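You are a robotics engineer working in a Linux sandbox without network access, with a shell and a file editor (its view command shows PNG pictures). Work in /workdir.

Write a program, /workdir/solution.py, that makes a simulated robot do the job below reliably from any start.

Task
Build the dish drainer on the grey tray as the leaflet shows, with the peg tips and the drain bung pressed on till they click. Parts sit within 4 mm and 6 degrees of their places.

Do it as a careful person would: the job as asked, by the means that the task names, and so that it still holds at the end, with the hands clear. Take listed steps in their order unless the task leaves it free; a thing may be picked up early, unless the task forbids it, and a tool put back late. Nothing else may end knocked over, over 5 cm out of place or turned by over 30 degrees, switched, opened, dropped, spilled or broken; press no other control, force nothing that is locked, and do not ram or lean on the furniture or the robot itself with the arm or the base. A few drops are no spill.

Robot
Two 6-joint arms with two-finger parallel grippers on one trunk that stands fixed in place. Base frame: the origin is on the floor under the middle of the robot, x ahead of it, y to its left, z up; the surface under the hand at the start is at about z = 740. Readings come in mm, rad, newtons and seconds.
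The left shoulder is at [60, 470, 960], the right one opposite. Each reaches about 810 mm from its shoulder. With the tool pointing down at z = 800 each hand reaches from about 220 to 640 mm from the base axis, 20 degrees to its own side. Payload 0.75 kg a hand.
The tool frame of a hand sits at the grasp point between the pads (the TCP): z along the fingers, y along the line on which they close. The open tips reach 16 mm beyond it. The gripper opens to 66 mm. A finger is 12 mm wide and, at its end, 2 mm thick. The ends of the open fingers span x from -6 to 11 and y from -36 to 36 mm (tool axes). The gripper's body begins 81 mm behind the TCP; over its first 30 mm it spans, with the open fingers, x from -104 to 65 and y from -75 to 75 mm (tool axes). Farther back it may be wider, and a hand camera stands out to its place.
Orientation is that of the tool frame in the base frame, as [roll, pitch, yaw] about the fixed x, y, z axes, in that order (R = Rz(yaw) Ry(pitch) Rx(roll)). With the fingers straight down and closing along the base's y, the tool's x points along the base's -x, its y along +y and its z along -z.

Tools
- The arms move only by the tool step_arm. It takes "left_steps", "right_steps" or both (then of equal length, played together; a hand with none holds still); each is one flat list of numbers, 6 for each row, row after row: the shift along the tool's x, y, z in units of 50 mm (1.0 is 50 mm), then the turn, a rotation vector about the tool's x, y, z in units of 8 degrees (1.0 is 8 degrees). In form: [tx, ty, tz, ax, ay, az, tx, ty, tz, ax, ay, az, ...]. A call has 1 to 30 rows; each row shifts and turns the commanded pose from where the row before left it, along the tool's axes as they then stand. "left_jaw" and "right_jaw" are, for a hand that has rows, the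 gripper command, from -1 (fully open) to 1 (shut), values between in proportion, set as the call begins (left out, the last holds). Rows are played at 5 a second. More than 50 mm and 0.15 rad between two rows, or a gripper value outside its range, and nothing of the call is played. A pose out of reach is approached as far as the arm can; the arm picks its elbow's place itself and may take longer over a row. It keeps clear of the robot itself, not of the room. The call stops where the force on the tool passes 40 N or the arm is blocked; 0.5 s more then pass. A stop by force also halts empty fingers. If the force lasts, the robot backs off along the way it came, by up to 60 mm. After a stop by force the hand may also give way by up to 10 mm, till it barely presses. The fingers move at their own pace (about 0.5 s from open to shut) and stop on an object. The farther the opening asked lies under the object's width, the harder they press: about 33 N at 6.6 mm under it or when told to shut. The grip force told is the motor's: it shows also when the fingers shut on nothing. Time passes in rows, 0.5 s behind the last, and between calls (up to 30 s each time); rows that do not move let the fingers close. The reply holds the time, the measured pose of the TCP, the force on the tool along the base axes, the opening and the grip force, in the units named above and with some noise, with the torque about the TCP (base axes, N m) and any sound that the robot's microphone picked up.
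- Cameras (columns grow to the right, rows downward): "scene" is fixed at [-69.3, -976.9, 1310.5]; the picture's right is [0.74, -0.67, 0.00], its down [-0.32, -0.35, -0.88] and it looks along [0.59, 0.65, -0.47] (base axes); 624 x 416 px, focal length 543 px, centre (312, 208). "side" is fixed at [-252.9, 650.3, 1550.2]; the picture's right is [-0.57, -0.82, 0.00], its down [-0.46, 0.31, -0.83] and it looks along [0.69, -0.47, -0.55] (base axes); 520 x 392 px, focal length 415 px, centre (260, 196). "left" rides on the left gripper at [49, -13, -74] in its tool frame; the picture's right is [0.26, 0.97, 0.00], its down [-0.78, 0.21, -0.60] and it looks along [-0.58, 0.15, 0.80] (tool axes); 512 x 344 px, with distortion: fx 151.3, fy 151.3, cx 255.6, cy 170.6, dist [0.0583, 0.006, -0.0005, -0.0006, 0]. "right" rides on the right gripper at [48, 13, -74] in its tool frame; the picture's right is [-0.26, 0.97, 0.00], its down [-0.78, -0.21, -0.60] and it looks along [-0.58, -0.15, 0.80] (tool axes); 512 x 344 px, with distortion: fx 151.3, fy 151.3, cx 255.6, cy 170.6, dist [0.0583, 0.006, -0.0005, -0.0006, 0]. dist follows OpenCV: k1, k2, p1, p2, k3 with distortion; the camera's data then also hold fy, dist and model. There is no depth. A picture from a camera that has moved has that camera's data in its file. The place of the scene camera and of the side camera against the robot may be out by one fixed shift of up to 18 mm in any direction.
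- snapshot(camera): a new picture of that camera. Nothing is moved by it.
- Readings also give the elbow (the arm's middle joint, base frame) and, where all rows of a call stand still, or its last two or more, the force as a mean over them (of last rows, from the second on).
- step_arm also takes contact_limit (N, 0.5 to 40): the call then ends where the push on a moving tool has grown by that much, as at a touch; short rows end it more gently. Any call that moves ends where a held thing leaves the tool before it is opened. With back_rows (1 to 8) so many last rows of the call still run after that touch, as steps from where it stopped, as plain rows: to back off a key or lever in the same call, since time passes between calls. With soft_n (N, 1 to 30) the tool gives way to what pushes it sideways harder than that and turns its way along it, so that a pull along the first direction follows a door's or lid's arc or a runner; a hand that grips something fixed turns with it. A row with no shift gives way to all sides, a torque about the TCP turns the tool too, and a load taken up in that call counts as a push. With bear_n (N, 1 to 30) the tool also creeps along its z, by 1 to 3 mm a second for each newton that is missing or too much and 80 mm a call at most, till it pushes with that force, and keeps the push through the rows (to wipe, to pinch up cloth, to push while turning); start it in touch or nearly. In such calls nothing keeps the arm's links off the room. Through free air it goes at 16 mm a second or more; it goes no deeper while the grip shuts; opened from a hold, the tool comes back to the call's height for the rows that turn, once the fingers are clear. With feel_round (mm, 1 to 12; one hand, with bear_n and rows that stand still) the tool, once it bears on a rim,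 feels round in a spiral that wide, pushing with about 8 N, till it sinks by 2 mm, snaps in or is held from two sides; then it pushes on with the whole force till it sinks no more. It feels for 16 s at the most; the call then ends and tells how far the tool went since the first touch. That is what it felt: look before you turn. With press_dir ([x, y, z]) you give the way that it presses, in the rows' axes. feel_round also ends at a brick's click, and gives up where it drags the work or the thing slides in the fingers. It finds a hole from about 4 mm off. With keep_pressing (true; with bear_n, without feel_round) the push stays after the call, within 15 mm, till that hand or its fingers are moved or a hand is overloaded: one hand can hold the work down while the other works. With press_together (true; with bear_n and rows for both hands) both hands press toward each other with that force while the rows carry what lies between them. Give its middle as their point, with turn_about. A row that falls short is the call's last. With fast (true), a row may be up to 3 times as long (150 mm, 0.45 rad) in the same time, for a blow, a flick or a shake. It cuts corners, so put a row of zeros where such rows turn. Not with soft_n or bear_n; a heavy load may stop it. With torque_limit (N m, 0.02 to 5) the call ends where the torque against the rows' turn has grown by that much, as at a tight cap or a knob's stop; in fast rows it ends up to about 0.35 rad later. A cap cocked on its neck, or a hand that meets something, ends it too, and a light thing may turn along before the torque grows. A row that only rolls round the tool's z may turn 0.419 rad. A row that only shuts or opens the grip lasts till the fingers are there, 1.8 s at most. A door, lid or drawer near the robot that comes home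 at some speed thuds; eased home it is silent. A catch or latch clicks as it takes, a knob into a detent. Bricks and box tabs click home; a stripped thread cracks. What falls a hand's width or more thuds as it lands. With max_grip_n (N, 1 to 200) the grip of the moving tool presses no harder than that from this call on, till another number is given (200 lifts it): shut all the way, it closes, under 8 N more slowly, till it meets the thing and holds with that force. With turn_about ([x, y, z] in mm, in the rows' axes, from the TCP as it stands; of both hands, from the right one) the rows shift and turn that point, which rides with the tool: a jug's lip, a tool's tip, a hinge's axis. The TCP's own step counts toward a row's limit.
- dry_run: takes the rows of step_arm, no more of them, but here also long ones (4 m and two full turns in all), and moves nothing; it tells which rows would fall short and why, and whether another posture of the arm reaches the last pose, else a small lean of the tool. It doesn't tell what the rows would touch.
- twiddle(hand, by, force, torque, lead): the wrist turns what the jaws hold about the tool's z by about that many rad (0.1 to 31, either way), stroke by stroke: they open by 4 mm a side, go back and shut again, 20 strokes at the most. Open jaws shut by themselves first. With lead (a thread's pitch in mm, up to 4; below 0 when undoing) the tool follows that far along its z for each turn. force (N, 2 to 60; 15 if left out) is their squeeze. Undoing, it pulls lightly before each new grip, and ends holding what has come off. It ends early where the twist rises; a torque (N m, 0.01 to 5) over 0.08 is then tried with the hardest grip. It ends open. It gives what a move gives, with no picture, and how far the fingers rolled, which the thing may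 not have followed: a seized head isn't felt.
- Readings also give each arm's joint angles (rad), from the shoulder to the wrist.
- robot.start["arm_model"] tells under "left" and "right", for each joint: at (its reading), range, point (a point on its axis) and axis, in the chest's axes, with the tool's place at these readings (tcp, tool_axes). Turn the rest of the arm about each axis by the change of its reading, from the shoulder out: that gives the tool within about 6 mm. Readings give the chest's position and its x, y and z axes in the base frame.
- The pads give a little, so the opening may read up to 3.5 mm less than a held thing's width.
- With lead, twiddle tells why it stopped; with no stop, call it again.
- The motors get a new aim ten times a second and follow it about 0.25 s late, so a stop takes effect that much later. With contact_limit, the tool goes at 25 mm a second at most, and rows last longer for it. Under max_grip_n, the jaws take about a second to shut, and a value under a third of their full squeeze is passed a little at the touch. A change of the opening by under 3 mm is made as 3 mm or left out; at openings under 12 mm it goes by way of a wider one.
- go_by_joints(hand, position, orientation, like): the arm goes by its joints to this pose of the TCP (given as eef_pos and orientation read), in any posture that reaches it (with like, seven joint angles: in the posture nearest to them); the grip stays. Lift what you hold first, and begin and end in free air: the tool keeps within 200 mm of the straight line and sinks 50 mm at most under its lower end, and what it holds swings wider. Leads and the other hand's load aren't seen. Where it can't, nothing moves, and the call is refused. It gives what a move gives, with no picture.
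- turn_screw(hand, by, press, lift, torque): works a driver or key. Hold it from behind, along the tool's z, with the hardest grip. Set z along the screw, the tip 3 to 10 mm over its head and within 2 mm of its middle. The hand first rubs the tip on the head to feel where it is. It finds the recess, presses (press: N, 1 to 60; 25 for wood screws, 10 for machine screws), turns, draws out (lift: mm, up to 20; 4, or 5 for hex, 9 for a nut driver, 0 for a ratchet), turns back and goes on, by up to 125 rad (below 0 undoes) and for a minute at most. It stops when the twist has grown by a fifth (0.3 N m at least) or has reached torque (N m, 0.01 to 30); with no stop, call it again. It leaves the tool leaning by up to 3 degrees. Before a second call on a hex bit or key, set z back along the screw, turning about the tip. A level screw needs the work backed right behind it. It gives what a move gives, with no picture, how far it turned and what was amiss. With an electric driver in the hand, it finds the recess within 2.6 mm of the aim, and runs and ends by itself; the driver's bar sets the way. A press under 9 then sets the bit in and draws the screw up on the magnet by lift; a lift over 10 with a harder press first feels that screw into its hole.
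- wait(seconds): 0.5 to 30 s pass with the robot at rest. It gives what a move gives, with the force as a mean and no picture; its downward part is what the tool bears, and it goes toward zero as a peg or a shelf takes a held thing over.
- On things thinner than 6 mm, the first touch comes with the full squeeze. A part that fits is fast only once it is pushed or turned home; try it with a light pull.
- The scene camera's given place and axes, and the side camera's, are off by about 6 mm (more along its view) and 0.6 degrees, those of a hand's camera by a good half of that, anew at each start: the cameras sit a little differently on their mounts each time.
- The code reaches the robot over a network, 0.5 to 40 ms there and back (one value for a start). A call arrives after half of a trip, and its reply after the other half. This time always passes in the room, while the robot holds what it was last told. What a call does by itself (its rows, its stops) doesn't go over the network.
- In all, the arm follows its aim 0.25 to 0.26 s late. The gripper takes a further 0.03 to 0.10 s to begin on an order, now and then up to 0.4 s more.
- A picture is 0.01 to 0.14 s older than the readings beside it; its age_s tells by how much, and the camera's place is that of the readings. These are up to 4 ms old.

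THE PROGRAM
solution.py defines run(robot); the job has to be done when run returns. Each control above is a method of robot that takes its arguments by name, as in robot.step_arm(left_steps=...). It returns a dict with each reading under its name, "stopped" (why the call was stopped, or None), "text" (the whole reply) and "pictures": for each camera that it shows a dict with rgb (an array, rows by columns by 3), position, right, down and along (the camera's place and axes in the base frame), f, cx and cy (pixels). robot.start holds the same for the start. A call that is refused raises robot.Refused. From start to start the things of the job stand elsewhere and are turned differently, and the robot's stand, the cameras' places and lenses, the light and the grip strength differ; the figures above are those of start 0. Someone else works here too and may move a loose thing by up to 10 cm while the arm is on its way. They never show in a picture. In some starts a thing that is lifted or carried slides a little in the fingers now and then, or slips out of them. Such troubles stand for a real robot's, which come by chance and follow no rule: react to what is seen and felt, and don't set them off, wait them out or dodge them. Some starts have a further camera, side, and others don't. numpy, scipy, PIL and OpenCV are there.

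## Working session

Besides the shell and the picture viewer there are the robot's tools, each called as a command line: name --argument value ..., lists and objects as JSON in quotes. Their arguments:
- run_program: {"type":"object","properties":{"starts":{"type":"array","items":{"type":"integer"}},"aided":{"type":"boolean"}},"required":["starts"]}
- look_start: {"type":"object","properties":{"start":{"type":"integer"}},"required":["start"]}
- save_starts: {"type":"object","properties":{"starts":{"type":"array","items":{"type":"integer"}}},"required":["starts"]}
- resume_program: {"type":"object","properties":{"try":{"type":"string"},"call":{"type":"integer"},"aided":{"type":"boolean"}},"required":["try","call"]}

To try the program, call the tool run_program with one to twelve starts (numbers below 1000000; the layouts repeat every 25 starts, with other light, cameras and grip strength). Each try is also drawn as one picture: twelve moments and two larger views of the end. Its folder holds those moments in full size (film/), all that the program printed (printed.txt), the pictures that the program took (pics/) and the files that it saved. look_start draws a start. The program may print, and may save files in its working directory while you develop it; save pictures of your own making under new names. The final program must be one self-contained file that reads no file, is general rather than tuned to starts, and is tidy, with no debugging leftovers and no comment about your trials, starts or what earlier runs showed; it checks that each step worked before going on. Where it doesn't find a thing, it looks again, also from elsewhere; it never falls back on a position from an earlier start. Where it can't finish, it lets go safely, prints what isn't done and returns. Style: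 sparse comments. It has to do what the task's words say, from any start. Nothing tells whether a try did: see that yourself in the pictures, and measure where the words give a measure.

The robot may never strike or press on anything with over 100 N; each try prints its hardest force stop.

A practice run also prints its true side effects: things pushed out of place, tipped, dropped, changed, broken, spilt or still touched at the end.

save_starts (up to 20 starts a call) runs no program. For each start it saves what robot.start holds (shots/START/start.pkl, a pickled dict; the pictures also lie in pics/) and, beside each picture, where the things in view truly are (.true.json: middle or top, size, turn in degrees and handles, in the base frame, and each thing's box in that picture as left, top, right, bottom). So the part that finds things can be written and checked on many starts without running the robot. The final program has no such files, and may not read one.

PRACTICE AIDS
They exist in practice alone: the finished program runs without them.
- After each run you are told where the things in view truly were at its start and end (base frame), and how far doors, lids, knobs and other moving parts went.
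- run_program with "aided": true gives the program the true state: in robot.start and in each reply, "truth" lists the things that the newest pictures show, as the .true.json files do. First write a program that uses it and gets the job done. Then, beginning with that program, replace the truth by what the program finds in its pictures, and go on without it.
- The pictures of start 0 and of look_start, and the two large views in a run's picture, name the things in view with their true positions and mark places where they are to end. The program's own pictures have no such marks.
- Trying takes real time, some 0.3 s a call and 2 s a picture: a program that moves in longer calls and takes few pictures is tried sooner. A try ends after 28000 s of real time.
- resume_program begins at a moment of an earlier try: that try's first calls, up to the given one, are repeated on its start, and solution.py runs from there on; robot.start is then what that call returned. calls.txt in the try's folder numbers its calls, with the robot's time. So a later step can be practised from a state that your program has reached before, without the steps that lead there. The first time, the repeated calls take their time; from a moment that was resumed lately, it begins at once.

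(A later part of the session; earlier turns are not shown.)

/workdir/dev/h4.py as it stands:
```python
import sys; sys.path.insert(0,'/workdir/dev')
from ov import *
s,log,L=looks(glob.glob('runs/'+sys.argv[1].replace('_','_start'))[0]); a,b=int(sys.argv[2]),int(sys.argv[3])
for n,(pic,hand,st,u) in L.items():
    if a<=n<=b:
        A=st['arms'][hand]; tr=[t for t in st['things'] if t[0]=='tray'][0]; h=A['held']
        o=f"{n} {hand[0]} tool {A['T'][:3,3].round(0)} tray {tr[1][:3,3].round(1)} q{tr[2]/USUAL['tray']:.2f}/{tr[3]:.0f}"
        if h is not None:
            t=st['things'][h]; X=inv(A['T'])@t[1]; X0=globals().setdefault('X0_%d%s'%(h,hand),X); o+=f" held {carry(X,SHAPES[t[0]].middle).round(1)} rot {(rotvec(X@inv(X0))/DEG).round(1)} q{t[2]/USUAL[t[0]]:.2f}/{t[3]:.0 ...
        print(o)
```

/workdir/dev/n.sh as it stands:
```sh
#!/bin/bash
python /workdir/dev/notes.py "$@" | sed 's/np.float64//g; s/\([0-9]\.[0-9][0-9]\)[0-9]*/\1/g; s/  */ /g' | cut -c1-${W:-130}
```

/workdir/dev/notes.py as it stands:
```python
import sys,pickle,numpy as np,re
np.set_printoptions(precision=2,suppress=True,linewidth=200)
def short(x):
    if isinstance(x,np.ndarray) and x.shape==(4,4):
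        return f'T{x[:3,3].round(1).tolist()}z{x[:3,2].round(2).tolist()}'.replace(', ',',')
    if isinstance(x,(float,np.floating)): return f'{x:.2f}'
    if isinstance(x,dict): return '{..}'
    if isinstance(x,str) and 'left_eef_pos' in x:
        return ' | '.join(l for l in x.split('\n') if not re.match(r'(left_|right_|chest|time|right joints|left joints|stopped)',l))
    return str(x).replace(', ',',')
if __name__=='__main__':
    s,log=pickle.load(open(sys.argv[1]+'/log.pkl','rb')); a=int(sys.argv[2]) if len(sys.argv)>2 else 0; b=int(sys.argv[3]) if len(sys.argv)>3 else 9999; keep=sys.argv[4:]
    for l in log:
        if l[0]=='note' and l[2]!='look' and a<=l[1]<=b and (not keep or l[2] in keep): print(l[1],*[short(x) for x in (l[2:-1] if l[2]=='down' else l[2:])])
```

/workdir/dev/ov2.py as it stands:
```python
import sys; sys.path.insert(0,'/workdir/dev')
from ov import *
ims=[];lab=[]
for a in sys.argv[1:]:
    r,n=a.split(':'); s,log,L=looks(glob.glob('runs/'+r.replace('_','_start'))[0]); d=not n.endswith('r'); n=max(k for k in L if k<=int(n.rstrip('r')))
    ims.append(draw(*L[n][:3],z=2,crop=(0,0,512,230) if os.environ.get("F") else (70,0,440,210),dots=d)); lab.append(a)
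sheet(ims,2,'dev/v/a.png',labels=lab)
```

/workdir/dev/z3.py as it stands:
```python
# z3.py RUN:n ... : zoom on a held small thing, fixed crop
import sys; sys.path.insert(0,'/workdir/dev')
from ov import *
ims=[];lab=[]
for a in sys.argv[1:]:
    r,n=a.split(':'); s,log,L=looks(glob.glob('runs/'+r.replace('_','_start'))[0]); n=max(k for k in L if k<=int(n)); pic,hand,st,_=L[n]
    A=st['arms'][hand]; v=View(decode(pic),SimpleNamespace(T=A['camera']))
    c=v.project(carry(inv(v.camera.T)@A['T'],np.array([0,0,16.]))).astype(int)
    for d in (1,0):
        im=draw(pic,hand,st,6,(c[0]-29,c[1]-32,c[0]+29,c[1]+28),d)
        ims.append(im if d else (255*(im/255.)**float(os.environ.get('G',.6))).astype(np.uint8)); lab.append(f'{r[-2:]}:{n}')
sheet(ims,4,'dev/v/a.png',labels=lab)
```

```bash
cd /workdir; dev/n.sh runs/014_start121 835 960 plan near down setback push released| cut -c1-120; python dev/h4.py 014_121 835 960
```

```text
848 near [0. 0.] [-0.2 0.33 13.2 ] 0.92
849 down 9.00 [-1.16 0.64 11.14] [-5.5 -3.8 2.8]
850 down 6.00 [-0.46 1.62 11.21] [ 0. -0.7 5.9]
861 near [0. 0.] [-0.03 -0.82 14.16] 0.90
862 down 9.00 [-0.73 0.41 9.73] [ 0.1 -0.9 2.6]
863 down 6.00 [0.02 1.29 9.18] [1.4 0.5 5.2]
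864 push 6 [-1.14 0.7 5.12] [2.8 1.4 7.5] 18.50 
865 push 10 [-0.75 1.19 3.33] [ 2.4 1.5 14.4] 18.50 
866 push 14 [-1.5 0.81 -1.29] [ 5.4 3.5 19.3] 18.50 heard: snap
870 released tip [ 0.1 0.13 -0.41] 1.06 55.54 True
870 plan tip {..}
897 near [0. 0.] [-0.01 0.44 13.8 ] 1.01
898 down 9.00 [ 0.77 0.27 11.48] [2.1 0.2 4.3]
903 near [0. 0.] [ 0.16 -0.3 14.56] 0.98
904 down 9.00 [ 1.15 0.74 11.08] [3.5 0.5 4.3]
905 down 6.00 [ 1.58 1.18 10.38] [3. 1.2 6.1]
910 near [-0.63 -1.47] [-0.57 -1.71 14. ] 0.95
911 down 9.00 [-0.47 -0.9 11.49] [ 1.8 -0.6 3.8]
922 near [0.63 1.47] [ 0.27 1.59 13.81] 0.91
923 down 9.00 [ 1.12 2.78 13.25] [1.3 0.4 5.4]
928 near [ 0.96 -1.28] [ 0.88 -1.05 13.74] 1.02
929 down 9.00 [ 0.48 -0.06 13.05] [-1.5 -1. 5.9]
934 near [-0.96 1.28] [-0.59 1.48 14.55] 0.95
935 down 9.00 [-0.36 3.2 13.48] [0.7 0.3 5.1]
940 near [-1.59 -0.19] [-1.7 -0.5 13.83] 1.01
941 down 9.00 [-0.4 1.18 13.57] [ 1.2 -0.4 5.8]
948 near [1.59 0.19] [ 1.6 0.45 14.41] 0.97
949 down 9.00 [ 2.5 1.43 13.55] [ 1.6 -0.2 5.8]
949 setback the tip did not go in
953 plan tip {..}
837 r tool [339. 107. 802.] tray [ 475.7 -152.9  750.3] q0.60/5 held [ 1.3  0.1 14.7] rot [-0. -0.  0.] q1.00/48
839 r tool [552. -73. 960.] tray [ 475.6 -153.1  750.4] q1.27/32 held [ 1.3  0.1 14.7] rot [ 0.1 -0.   0. ] q0.91/48
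841 r tool [552. -72. 906.] tray [ 475.4 -153.2  750.4] q1.20/41 held [ 1.3  0.2 14.7] rot [0.2 0.5 0.1] q1.05/49
846 r tool [552. -73. 898.] tray [ 475.3 -153.2  750.4] q1.33/37 held [ 1.3  0.2 14.7] rot [0.2 0.8 0. ] q0.97/51
853 r tool [553. -74. 899.] tray [ 475.3 -153.3  750.4] q1.34/37 held [ 1.4  0.2 14.7] rot [0.2 0.8 0. ] q0.96/51
870 r tool [538. -87. 919.] tray [ 475.4 -153.   750.4] q1.24/44
872 r tool [332. 133. 849.] tray [ 475.4 -153.   750.4] q0.00/0
874 r tool [332. 133. 794.] tray [ 475.4 -153.   750.4] q0.00/0
876 r tool [331. 132. 794.] tray [ 475.4 -153.   750.4] q0.00/0
878 r tool [331. 155. 772.] tray [ 475.4 -153.   750.4] q0.00/0
886 r tool [331. 165. 799.] tray [ 475.4 -153.   750.4] q0.00/0 held [ 0.7  0.4 10.8] rot [-0. -0.  0.] q1.05/45
888 r tool [ 556. -160.  954.] tray [ 475.4 -153.1  750.4] q1.04/38 held [ 0.7  0.4 10.8] rot [-0.  -0.3  0.1] q1.05/45
890 r tool [ 556. -160.  898.] tray [ 475.5 -153.1  750.4] q0.92/44 held [ 0.7  0.4 10.8] rot [-0.  -0.3  0.1] q1.08/47
895 r tool [ 555. -160.  893.] tray [ 475.5 -152.9  750.4] q0.95/42 held [ 0.7  0.5 10.8] rot [-0.  -0.4  0.1] q1.07/47
901 r tool [ 555. -160.  893.] tray [ 475.5 -152.7  750.4] q0.97/44 held [ 0.8  0.5 10.8] rot [-0.  -0.2  0.1] q1.04/47
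908 r tool [ 555. -161.  893.] tray [ 475.4 -152.6  750.4] q0.99/42 held [ 0.7  0.5 10.8] rot [-0.  -0.2  0.1] q1.02/47
914 r tool [ 557. -156.  893.] tray [ 475.4 -152.6  750.4] q0.98/44 held [ 0.8  0.5 10.8] rot [-0.  -0.1  0.1] q0.97/48
926 r tool [ 558. -158.  893.] tray [ 475.4 -152.6  750.4] q0.97/42 held [ 0.8  0.5 10.8] rot [-0.  -0.2  0.1] q1.08/48
932 r tool [ 556. -155.  894.] tray [ 475.4 -152.7  750.4] q0.96/44 held [ 0.8  0.5 10.8] rot [-0.  -0.1  0.1] q1.01/48
938 r tool [ 555. -156.  892.] tray [ 475.4 -152.7  750.4] q0.99/42 held [ 0.8  0.5 10.8] rot [-0.1 -0.1  0.1] q1.08/48
944 r tool [ 559. -153.  893.] tray [ 475.3 -152.6  750.4] q0.97/40 held [ 0.7  0.5 10.8] rot [-0.1 -0.1  0.1] q1.03/48
955 r tool [ 389. -439.  836.] tray [ 475.6 -152.7  750.4] q1.23/70 held [ 0.8  0.5 10.8] rot [-0.1  0.   0.1] q0.92/48
957 r tool [ 390. -438.  782.] tray [ 475.6 -152.7  750.4] q0.00/0 held [ 0.8  0.6 10.8] rot [-0.1  0.1  0.2] q0.96/48
960 r tool [ 390. -440.  774.] tray [ 475.6 -152.7  750.4] q0.00/0 held [ 0.8  0.6 10.9] rot [-0.1  0.2  0.2] q0.97/48
```

```bash
cd /workdir; python dev/z3.py 014_118:655 014_118:661 014_118:723 014_121:890 014_121:895 014_121:901; cp dev/v/a.png dev/v/b.png; python dev/ov2.py 014_118:661 014_118:661r 014_121:895 014_121:895r
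```

```text
(no output)
```

View /workdir/dev/v/b.png

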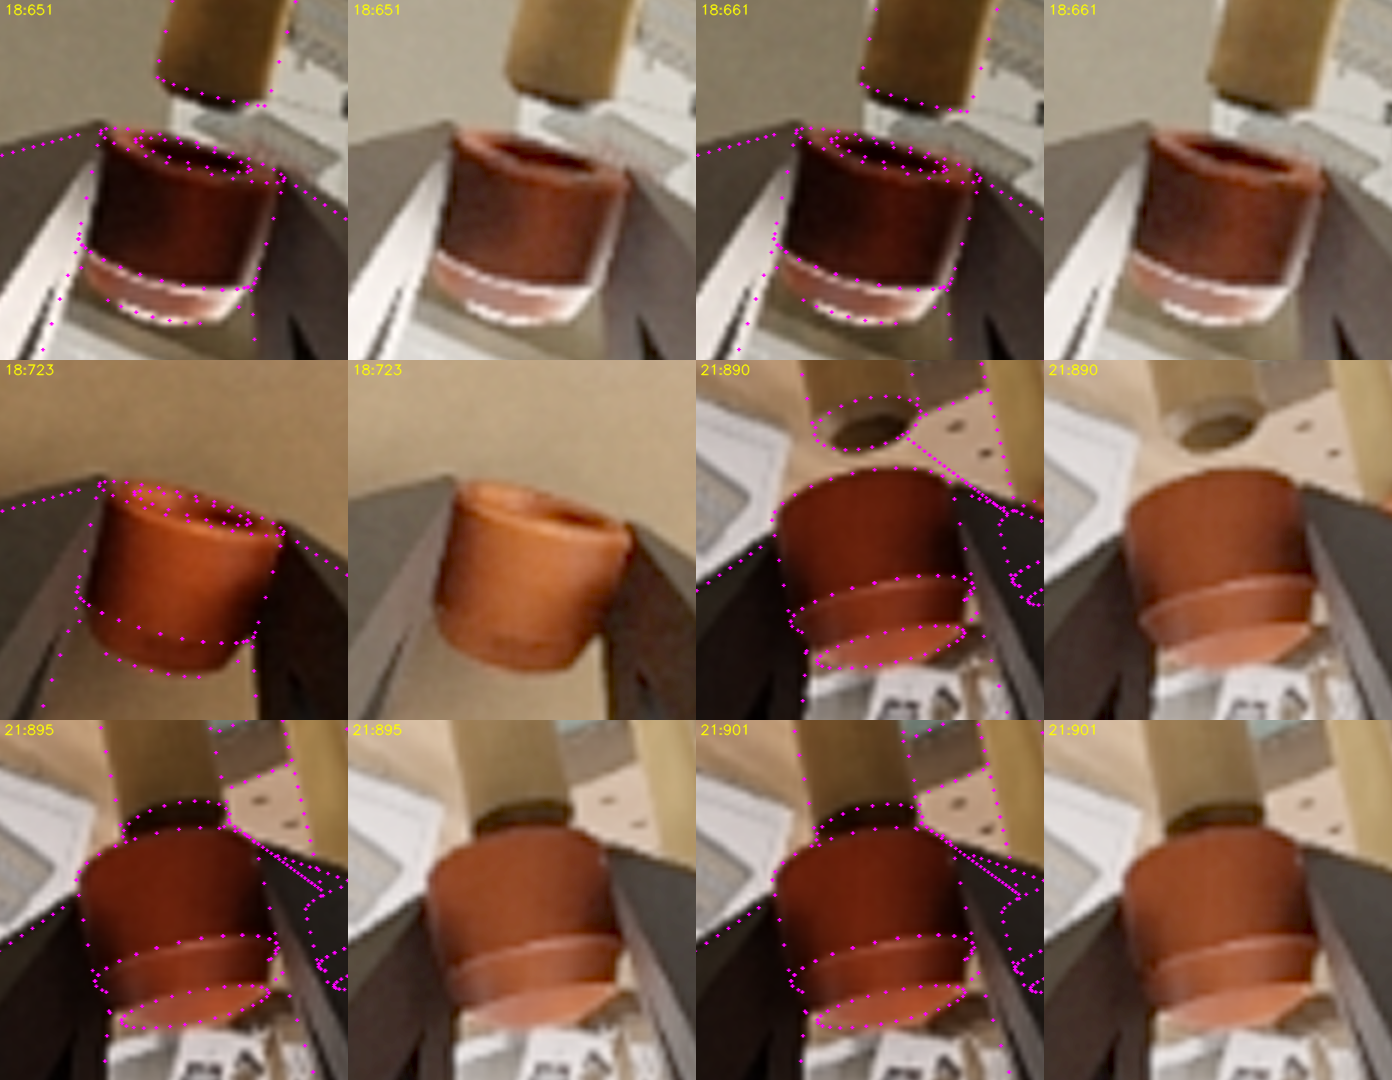

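View /workdir/dev/v/a.png

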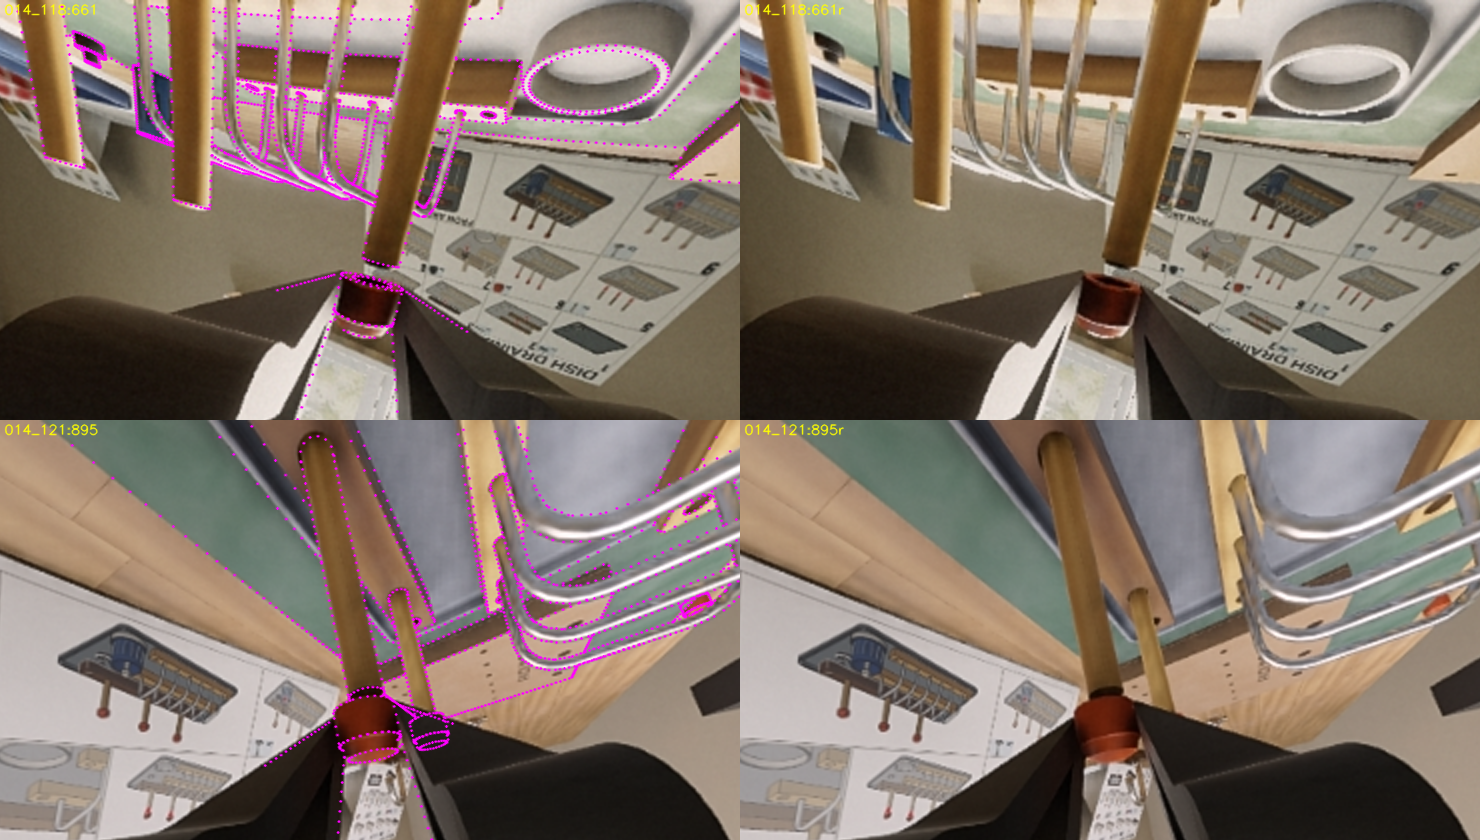

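```bash
cd /workdir; wc -l dev/src/*; ls runs | tail -20
```

```text
    83 dev/src/a_math.py
   234 dev/src/b_shapes.py
   376 dev/src/c_vision.py
    80 dev/src/d_links.py
   100 dev/src/e_find.py
   173 dev/src/f_arm.py
    31 dev/src/g_solid.py
   193 dev/src/h_world.py
   271 dev/src/i_plan.py
   212 dev/src/j_moves.py
   431 dev/src/k_job.py
  2184 total
012_start67
012_start68
012_start71
012_start73
013_start76
013_start79
013_start85
013_start87
013_start92
013_start93
013_start96
013_start98
014_start103
014_start106
014_start108
014_start110
014_start112
014_start118
014_start121
014_start123
```

```bash
cd /workdir; cat dev/src/k_job.py
```

```text
FLOOR = 5.0
FEELERS = np.array([(0, 0), (0, 0)] + [(np.cos(k * FULL / 6), np.sin(k * FULL / 6)) for k in (0, 3, 1, 4, 5, 2)])
DEPTHS = np.array([2.5, 5.5, 9, 14, 20, 28, 38, 48, 58])
TRIES = 10


class Fitting:
    """Lowers what an arm holds into a seat, which it enters by the given travel."""

    def __init__(self, world, arm, seat, travel):
        self.world, self.arm, self.thing, self.seat, self.travel, self.clicks = world, arm, arm.held, seat, travel, world.clicks
        self.snaps = self.thing.kind in SNAPPING and travel > 0
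        self.turn = inv(seat()) @ world.offers(arm, self.thing, seat(), travel + 12, [present_grip(arm)])[1][0] @ self.thing.local

    def tool(self, height, aside=(0, 0), lean=(0, 0, 0)):
        """The tool's pose that has the thing's foot so far over its seat."""
        T = pose((*aside, height)) @ self.seat() @ self.turn
        T = spin(lean, T[:3, 3]) @ T @ inv(self.thing.local)
        if strain(self.arm, T) >= NEVER and self.miss()[2] > self.travel:
            raise Setback(f'the {self.thing.kind} is held badly')
        return T

    def miss(self):
        return self.thing.T[:3, 3] - self.seat()[:3, 3]

    def engaged(self):
        """If the thing has got far enough into the seat."""
        return self.miss()[2] < (0.86 * self.travel if self.snaps else np.clip(0.3 * self.travel, 2.5, 6))

    def watch(self):
        self.thing.loosen(CREEP / 4)
        self.world.watch(self.arm, *[self.world.tray] * (self.travel > 0), self.thing)

    def jostled(self):
        """Enters in the map that a touch may have shifted the thing and what it touched."""
        self.thing.loosen(CREEP)
        self.world.tray.loosen([0.5, 0.5, 0, 0, 0, 0.003])
        for peg in self.world.parts('peg') if self.thing.kind == 'tip' else ():
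            peg.loosen([0, 0, 0, 0.015, 0.015, 0])

    def hover(self, aside, lean=(0, 0, 0)):
        """Comes to rest just over the seat's mouth."""
        self.arm.settle(self.tool(self.travel + 5, aside, lean), EZ * 6)
        self.watch()
        for _ in range(4):
            self.arm.settle(self.tool(self.travel + 2.5 + 6 * norm(lean), aside, lean), EZ * 6)
            if norm(self.miss()[:2] - aside) < (0.45 if self.travel else 3):
                break
        self.world.trace('near', aside, self.miss(), quality([self.thing]))

    def sink(self, depths, aside, lean=(0, 0, 0), slack=2.2):
        """Goes down by steps till the thing stays behind."""
        for height in self.travel - depths:
            if height < self.miss()[2] - 0.5:
                self.world.checked(self.arm, self.arm.advance(self.tool(height, aside, lean)))
                self.world.trace('down', height, self.miss(), self.arm.force, self.arm.width)
                if self.miss()[2] > height + slack:
                    break

    def hook(self, number):
        """Dips the edge of a leaning foot into the hole, draws it against the hole's wall and rights it there."""
        arm, travel, scene, hand = self.arm, self.travel, self.world.scene(self.arm), hand_solid(self.arm.grip.opening)
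        ways = about(2, np.arange(8) * FULL / 8)[:, :3, 0]
        tools = [spin(np.cross(EZ, way) * 10 * DEG, self.seat()[:3, 3] + EZ * travel) @ self.tool(travel) for way in ways]
        costs = np.array([strain(arm, T) + crowding(scene.gap(hand, T) - 4) for T in tools])
        way = ways[np.argmin(costs + min(number, 2) * self.world.random.random(8))]
        lean, short = np.cross(EZ, way) * 10 * DEG, -2.3 * way[:2]
        self.world.glide(arm, self.tool(travel + 11, short, lean))
        self.hover(short, lean)
        self.sink(np.array([0.5, 2, 3.5]), short, lean, 1.2)
        touch, mouth, shares = self.miss()[2], self.thing.T[:3, 3], np.r_[np.linspace(0, 1, 8), 1]
        for poses, drags in (([self.tool(touch - 1.5 * s, short * (1 - s), lean) for s in shares], shares),
                             ([self.tool(touch - 1.5 - 4 * s, (0, 0), lean * (1 - s)) for s in shares], 1 - shares ** 2)):
            self.world.checked(arm, arm.bear_along(poses, np.outer(drags[1:], 2.4 * way) - 1.5 * EZ, mouth))
        arm.turning = np.sign(arm.links.solve(self.tool(travel - 8)) - arm.links.solve(self.tool(travel - 4)))

    def lower(self):
        """Tries gently, and a little aside each time, till the thing is in."""
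        world, travel = self.world, self.travel
        world.come_over(self.arm, self.tool(travel + 12))
        world.travel(self.arm, self.tool(travel + 12))
        self.thing.loosen(CREEP)
        self.watch()
        if self.snaps:
            self.arm.anchor(self.tool(travel + 8))
            world.jaws(self.arm, 0)
            self.thing.loosen([0.5, 0.2, 1, 0.01, 0.02, 0.01])
        bearing = np.arctan2(*(self.arm.camera.T - self.thing.T)[1::-1, 3]) + 0.5 * self.arm.misses
        asides = (1.6 + 1.1 * (self.arm.misses % 2)) * FEELERS[:None if travel else 2] @ about(2, bearing)[:2, :2].T
        self.arm.misses += 1
        for number, aside in enumerate(asides):
            if self.thing.kind == 'peg':
                self.hook(number)
                aside = (0, 0)
            else:
                self.hover(aside)
            self.sink(np.r_[DEPTHS[DEPTHS < travel - 2], travel + 0.5], aside)
            self.jostled()
            if self.engaged():
                return
            if self.miss()[2] < travel - 4:
                world.glide(self.arm, self.tool(travel + 6), 5)
        raise Setback(f'the {self.thing.kind} did not go in')

    def push(self, most):
        """Presses straight down, harder and harder; tells if the thing clicked."""
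        world, arm, T, drift = self.world, self.arm, self.tool(0), np.zeros(3)
        for force in range(6, most + 1, 4):
            if world.clicks == self.clicks and arm.T[2, 3] > T[2, 3] - 6:
                reply = arm.advance(pose(-drift) @ raised(T, arm.T[2, 3] - T[2, 3] - 1), arm.push_for(-EZ * force, self.thing.T[:3, 3]))
                drift += (arm.T - T)[:3, 3] * [0.6, 0.6, 0]
                world.trace('push', force, arm.T[:3, 3] - T[:3, 3], arm.force, arm.width, reply['text'])
        arm.anchor(raised(T, arm.T[2, 3] - T[2, 3]))
        self.jostled()
        return world.clicks > self.clicks

    def regrip(self):
        """Takes the thing anew after it slid in the fingers; only if it stands on its seat and cannot fall."""
        world, arm, thing = self.world, self.arm, self.thing
        thing.loosen([1, 0.2, 3, 0.01, 0.05, 0.01])
        self.watch()
        world.trace('stuck', self.miss(), thing.T[:3, 2], quality([thing]))
        if not self.engaged() or norm(self.miss()[:2]) > 2 or thing.T[2, 2] < np.cos(6 * DEG) or world.amiss(thing, 0.6):
            return False
        T = raised(self.seat(), self.miss()[2]) @ self.turn @ arm.grip.T
        world.release(arm)
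        arm.settle(T, EZ * 4)
        world.jaws(arm, 0)
        world.take_up(arm, thing, arm.grip)
        return True

    def press(self):
        if not (self.push(26) or self.regrip() and self.push(34)):
            self.world.glide(self.arm, self.tool(self.travel + 12), 5)
            raise Setback(f'the {self.thing.kind} did not click')


class Builder(Mover):
    """The steps of the leaflet."""

    def trace(self, *words):
        pass

    def list_steps(self):
        """Each step has a kind of part, its seat on the tray, how far it goes in, and the steps that it rests on."""
        def steps(kind, seats, travel, on=()):
            seats = sorted(seats, key=lambda T: -norm(carry(self.tray.T, T[:3, 3]) - self.right.links.shoulder))
            return [SimpleNamespace(kind=kind, seat=T, travel=travel, on=list(on), part=None, tries=0) for T in seats]

        rails = steps('hoop rail', [pose((D.hx, y, FLOOR)) for y in (D.hy0, D.hy1)], 17)
        peg_rail = steps('peg rail', [pose((0, D.py, FLOOR))], 17)
        hoops = steps('hoop', [pose((D.hx + x, -28, FLOOR), EZ * np.pi / 2) for x in range(-85, 86, 34)], 22, rails)
        pegs = steps('peg', [pose((x, D.py, FLOOR)) for x in (-85, 0, 85)], 24, peg_rail)
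        tips = [steps('tip', [raised(peg.seat, 106.5)], 11.5, [peg])[0] for peg in pegs]
        bung = steps('bung', [pose((D.boss_x, D.boss_y, FLOOR))], 8.3)
        cup = steps('cup', [pose((D.ring_x, D.ring_y, FLOOR))], 13)
        return rails + peg_rail + hoops + pegs + tips + bung + cup + steps('strainer', [raised(cup[0].seat, 4)], 68, cup)

    def seat(self, step):
        """Where a step's part has to go, by where the parts under it really sit."""
        T = self.tray.T @ step.seat
        moves = [under.part.T @ inv(self.tray.T @ under.seat @ nearest_turn(under.part, self.tray.T @ under.seat)) for under in step.on]
        if step.kind == 'hoop':
            feet = [carry(move, carry(self.tray.T, np.array([step.seat[0, 3], under.seat[1, 3], 25])))
                    for move, under in zip(moves, step.on)]
            across = unit((feet[0] - feet[1]) * [1, 1, 0])
            return from_axes(np.r_[np.mean(feet, 0)[:2], T[2, 3]], across * np.sign(across @ T[:3, 0]),
                             np.cross(EZ, across) * np.sign(across @ T[:3, 0]), EZ)
        mouth = T[:3, 3] + EZ * step.travel
        return pose(carry(moves[0], mouth) - mouth) @ T if moves else T

    def sits(self, step, part):
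        """If the part is in its place."""
        T = self.seat(step) @ nearest_turn(part, self.seat(step))
        shift = middle(part) - carry(T, part.shape.middle)
        axes = [2] if len(TURNS[part.kind]) > 2 else [0, 2]
        return norm(shift) < 4 and all(part.T[:3, i] @ T[:3, i] > np.cos(6 * DEG) for i in axes)

    def pin(self, step, part):
        """Enters in the map that the part is in the step's seat, with the play that it has there."""
        T, parent = self.seat(step), step.on[0].part if len(step.on) == 1 else self.tray
        local = inv(parent.T) @ T @ nearest_turn(part, T)
        tilt = 0.002 if 'rail' in part.kind else 0.025 if part.kind in ('hoop', 'peg') else 0.012
        part.attach(parent, local, [0.3, 0.3, 0.8 if part.kind in SNAPPING else 0.2, tilt, tilt, 0.003], local[:3, 3])

    def watch(self, arm, *unsure):
        """Looks, and gives up the attempt if something is not where the map has it."""
        self.look(arm, *unsure)
        for thing in unsure:
            thing.lost = thing.parent not in self.arms and self.amiss(thing, 0.55)
        for thing in self.things:
            if thing.lost and thing not in self.missing:
                raise Setback(f'the {thing.kind} is not where it was')

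    def come_over(self, arm, T, opening=None):
        """Stops well above a pose, to see that the way down is free."""
        self.make_room(arm, T[:3, 3])
        if norm(arm.T[:3, 3] - T[:3, 3]) > 70:
            above = arm.links.tool(arm.nearest(raised(T, 55)))
            if strain(arm, above) < NEVER and self.scene(arm).gap(loaded(arm, opening or arm.width), above) > 8:
                self.travel(arm, above, opening)
                self.watch(arm, *filter(None, [arm.held]))

    def close_on(self, arm, thing, grip, relative):
        """Brings the open hand from close by to its pose relative to the thing, and shuts it."""
        for _ in range(2):
            self.watch(arm, thing)
            shift, _ = offset(arm.T, thing.T @ relative @ BACK)
            if norm(shift) < 4:
                break
            self.glide(arm, thing.T @ relative @ BACK)
        self.glide(arm, thing.T @ relative @ pose(-EZ * 12))
        self.look(arm, thing)
        arm.settle(thing.T @ relative, -arm.T[:3, 2] * 10)
        if norm(offset(arm.T, thing.T @ relative)[0]) > 1.5:
            arm.settle(thing.T @ relative, -arm.T[:3, 2] * 6)
        arm.anchor(thing.T @ relative)
        self.jaws(arm, 0, SQUEEZE.get(thing.kind, 200))
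        if not 0.4 * grip.width < arm.width < grip.width + 4:
            self.jaws(arm, grip.opening)
            thing.lost, thing.level = thing.parent not in self.arms, 1
            raise Setback(f'the grip missed the {thing.kind}')

    def fetch(self, thing, plan):
        arm, relative = plan.arm, inv(thing.T) @ plan.tool
        self.come_over(arm, thing.T @ relative @ BACK, plan.grip.opening)
        self.travel(arm, thing.T @ relative @ BACK, plan.grip.opening)
        thing.loosen([1, 1, 0.5, 0.005, 0.005, 0.01])
        self.close_on(arm, thing, plan.grip, relative)
        T, under = arm.T, self.family([self.tray]) if self.over_tray(middle(thing)) else []
        self.take_up(arm, thing, plan.grip)
        self.glide(arm, raised(T, 32), 8)
        self.look(arm, thing)
        if any(t.lost for t in under):
            self.glide(arm, T, 5)
            self.release(arm)
            raise Setback(f'the {thing.kind} is caught')

    def hand_over(self, thing, plan):
        giver, taker, passing = plan.arm, plan.passing.taker, plan.passing
        relative = nearest_turn(thing, giver.T @ inv(plan.grip.T)).T @ plan.grip.T @ inv(passing.giving) @ passing.taking
        self.make_room(giver, passing.giving[:3, 3])
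        self.travel(giver, passing.giving)
        thing.loosen(CREEP)
        self.look(giver, thing)
        self.travel(taker, thing.T @ relative @ BACK, passing.grip.opening)
        giver.anchor()
        self.close_on(taker, thing, passing.grip, relative)
        self.jaws(giver, plan.grip.opening)
        giver.held = None
        self.take_up(taker, thing, passing.grip)
        self.glide(giver, giver.T @ BACK)
        self.look(taker, thing)
        self.park(giver)

    def release(self, arm):
        self.jaws(arm, arm.grip.opening)
        self.let_go(arm)

    def lay_down(self, arm, T):
        thing = arm.held
        Fitting(self, arm, lambda: T, 0).lower()
        self.release(arm)
        self.glide(arm, arm.T @ BACK)
        self.watch(arm, thing)

    def unload(self, arm):
        """Lays what the hand holds on a free spot of the mat, turned as it is."""
        thing, body = arm.held, loaded(arm, arm.grip.opening)
        spots, room = self.spots(thing)
        self.back_off(arm)
        for spot in spots[np.argsort(norm(spots - middle(thing)) - 10 * room.clip(max=30))[:40]]:
            T = pose(spot - middle(thing)) @ arm.T
            T = raised(T, spot[2] + 3 - (carry(T, body.probes[:, :3])[:, 2] - body.probes[:, 3]).min())
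            if max(strain(arm, T), strain(arm, raised(T, 40))) < NEVER and self.scene(arm).gap(body, T) > 2:
                self.make_room(arm, spot)
                self.travel(arm, raised(T, 40))
                self.glide(arm, T, 6)
                self.release(arm)
                thing.lost = True
                return self.glide(arm, raised(arm.T, 40))
        raise Setback(f'no room to lay the {thing.kind} down')

    def fit_in(self, arm, thing, step):
        fitting = Fitting(self, arm, lambda: self.seat(step), step.travel)
        fitting.lower()
        if fitting.snaps:
            fitting.press()
            self.clicked.add(thing)
        else:
            before = quality([thing])
            self.look(arm, self.tray, thing)
            self.trace('seated', step.kind, thing.T[:3, 3] - self.seat(step)[:3, 3], before, quality([thing]), self.sits(step, thing))
            if self.amiss(thing, 0.55 * before) or not self.sits(step, thing):
                self.glide(arm, raised(arm.T, step.travel + 12), 5)
                raise Setback(f'the {thing.kind} gave way in the fingers')
        self.release(arm)
        self.pin(step, thing)
        self.tray.loosen([0.5, 0.5, 0, 0, 0, 0.003])
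        self.glide(arm, arm.T @ BACK)
        self.look(arm, self.tray)
        self.trace('released', step.kind, thing.T[:3, 3] - self.seat(step)[:3, 3], quality([thing]), thing.shown, thing in self.clicked)
        if thing not in self.clicked and (self.amiss(thing, 0.55) or not self.sits(step, thing)):
            self.recheck(step, thing)

    def recheck(self, step, part):
        """Looks from two more sides if a part is in its seat; if not, it is lost."""
        part.lost = True
        views = self.views_of(middle(part), 45 + 0.45 * part.shape.size, 2, self.tray)
        self.pin(step, part)
        results = []
        for view in views:
            self.refit(view, part, [1, 1, 1, 0.04, 0.04, 0.01])
            results.append(copy.copy(part))
        part.lost = quality(results) < 0.5 or not self.sits(step, part)
        self.trace('rechecked', step.kind, part.T[:3, 3] - self.seat(step)[:3, 3], quality(results), len(views))

    def free(self, kind):
        return [t for t in self.parts(kind) if not t.lost and all(t is not step.part for step in self.steps)]

    def attempt(self, step):
        """Gets a part to the step's seat, by as many stages as it takes."""
        for arm in self.arms:
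            if arm.held and arm.held.kind != step.kind:
                self.unload(arm)
        for _ in range(6):
            free = [arm.held for arm in self.arms if arm.held] or sorted(self.free(step.kind), key=lambda t: (
                not self.sits(step, t), t.parent is self.holder, self.failures.get(t, 0), t.T[1, 3]))
            thing, plan = next(((t, plan) for t in free for plan in [self.plan(t, self.seat(step), step.travel + 12)] if plan), (None, None))
            if plan is None:
                self.missing -= set(self.parts(step.kind))
                for t in free:
                    if t.parent in self.arms:
                        self.unload(t.parent)
                    t.lost = True
                raise Setback(f'no {step.kind} can be brought there')
            self.failures[thing] = self.failures.get(thing, 0) + 1
            self.trace('plan', step.kind, plan)
            if plan.arm.held is not thing:
                self.fetch(thing, plan)
            if hasattr(plan, 'passing'):
                self.hand_over(thing, plan)
            elif hasattr(plan, 'stop'):
                self.lay_down(plan.arm, plan.stop)
            else:
                return self.fit_in(plan.arm, thing, step)

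    def recover(self):
        """Finds what was lost, the biggest things first. Less is asked of one that shows poorly in this light."""
        for thing in sorted((t for t in self.things if t.lost and t not in self.missing), key=lambda t: -t.shape.size):
            before = middle(thing)
            if not self.locate(thing):
                self.missing.add(thing)
            if thing.lost or norm(middle(thing) - before) < 3:
                thing.level = max(0.85 * thing.level, 0.6)

    def review(self):
        """Notes which steps are done, and returns those that are not."""
        for step in self.steps:
            if step.part and (step.part.lost or step.part.parent in [self.mat, *self.arms]):
                step.part = None
            for part in self.free(step.kind) if not step.part and all(under.part for under in step.on) else ():
                if part.parent not in self.arms and self.sits(step, part) and (part in self.clicked or step.kind not in SNAPPING):
                    step.part = part
                    if part.parent is self.mat:
                        self.pin(step, part)
        return [step for step in self.steps if not step.part]

    def inspect(self):
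        """Looks the drainer over once more; a part that does not show in its place is sought."""
        results = {step.part: [] for step in self.steps}

        def look():
            self.look(self.right, self.tray)
            for part in results:
                results[part].append(copy.copy(part))

        point = middle(self.tray) + EZ * 60
        bearing = np.arctan2(*(point - self.right.links.shoulder)[1::-1]) / DEG
        self.tour(self.right, [hand_pose(point, bearing + turn, 22, bearing + turn) @ pose((-28, 0, -150)) for turn in (-40, 0, 40)], look)
        self.trace('inspected', [round(quality(shots), 2) for shots in results.values()])
        for step in self.steps:
            shots = results[step.part]
            if step.part not in self.clicked and quality(shots) < 0.45 and sum(shot.shown for shot in shots) > 25:
                self.recheck(step, step.part)

    def build(self):
        """Does the steps in their order, each till it is done or has failed too often."""
        self.missing, self.clicked, self.failures, self.steps = set(), set(), {}, []
        self.survey()
        self.recover()
        self.steps, inspected, shaken = self.list_steps(), False, False
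        self.trace('surveyed')
        for _ in range(TRIES * len(self.steps)):
            try:
                for arm in self.arms if shaken else ():
                    self.back_off(arm)
                shaken = False
                self.recover()
                pending = self.review()
                if pending and pending[0].tries < TRIES:
                    self.whim, inspected = min(pending[0].tries, 3), False
                    pending[0].tries += 1
                    if self.tray.lost:
                        self.missing.discard(self.tray)
                    else:
                        self.attempt(pending[0])
                elif pending or inspected:
                    break
                else:
                    self.inspect()
                    inspected = True
            except (Setback, self.robot.Refused) as setback:
                self.trace('setback', str(setback))
                shaken = True

    def finish(self):
        """Frees the hands and takes them away."""
        for arm in self.arms:
            for action in (self.back_off, self.unload, self.unload, self.park, self.back_off, self.park):
                if arm.held or action != self.unload:
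                    with contextlib.suppress(Setback, self.robot.Refused):
                        action(arm)


def run(robot):
    builder = Builder(robot)
    builder.build()
    builder.finish()
    pending = builder.review()
    print('Not done: ' + ', '.join(step.kind for step in pending) if pending else 'The drainer is built.')
```

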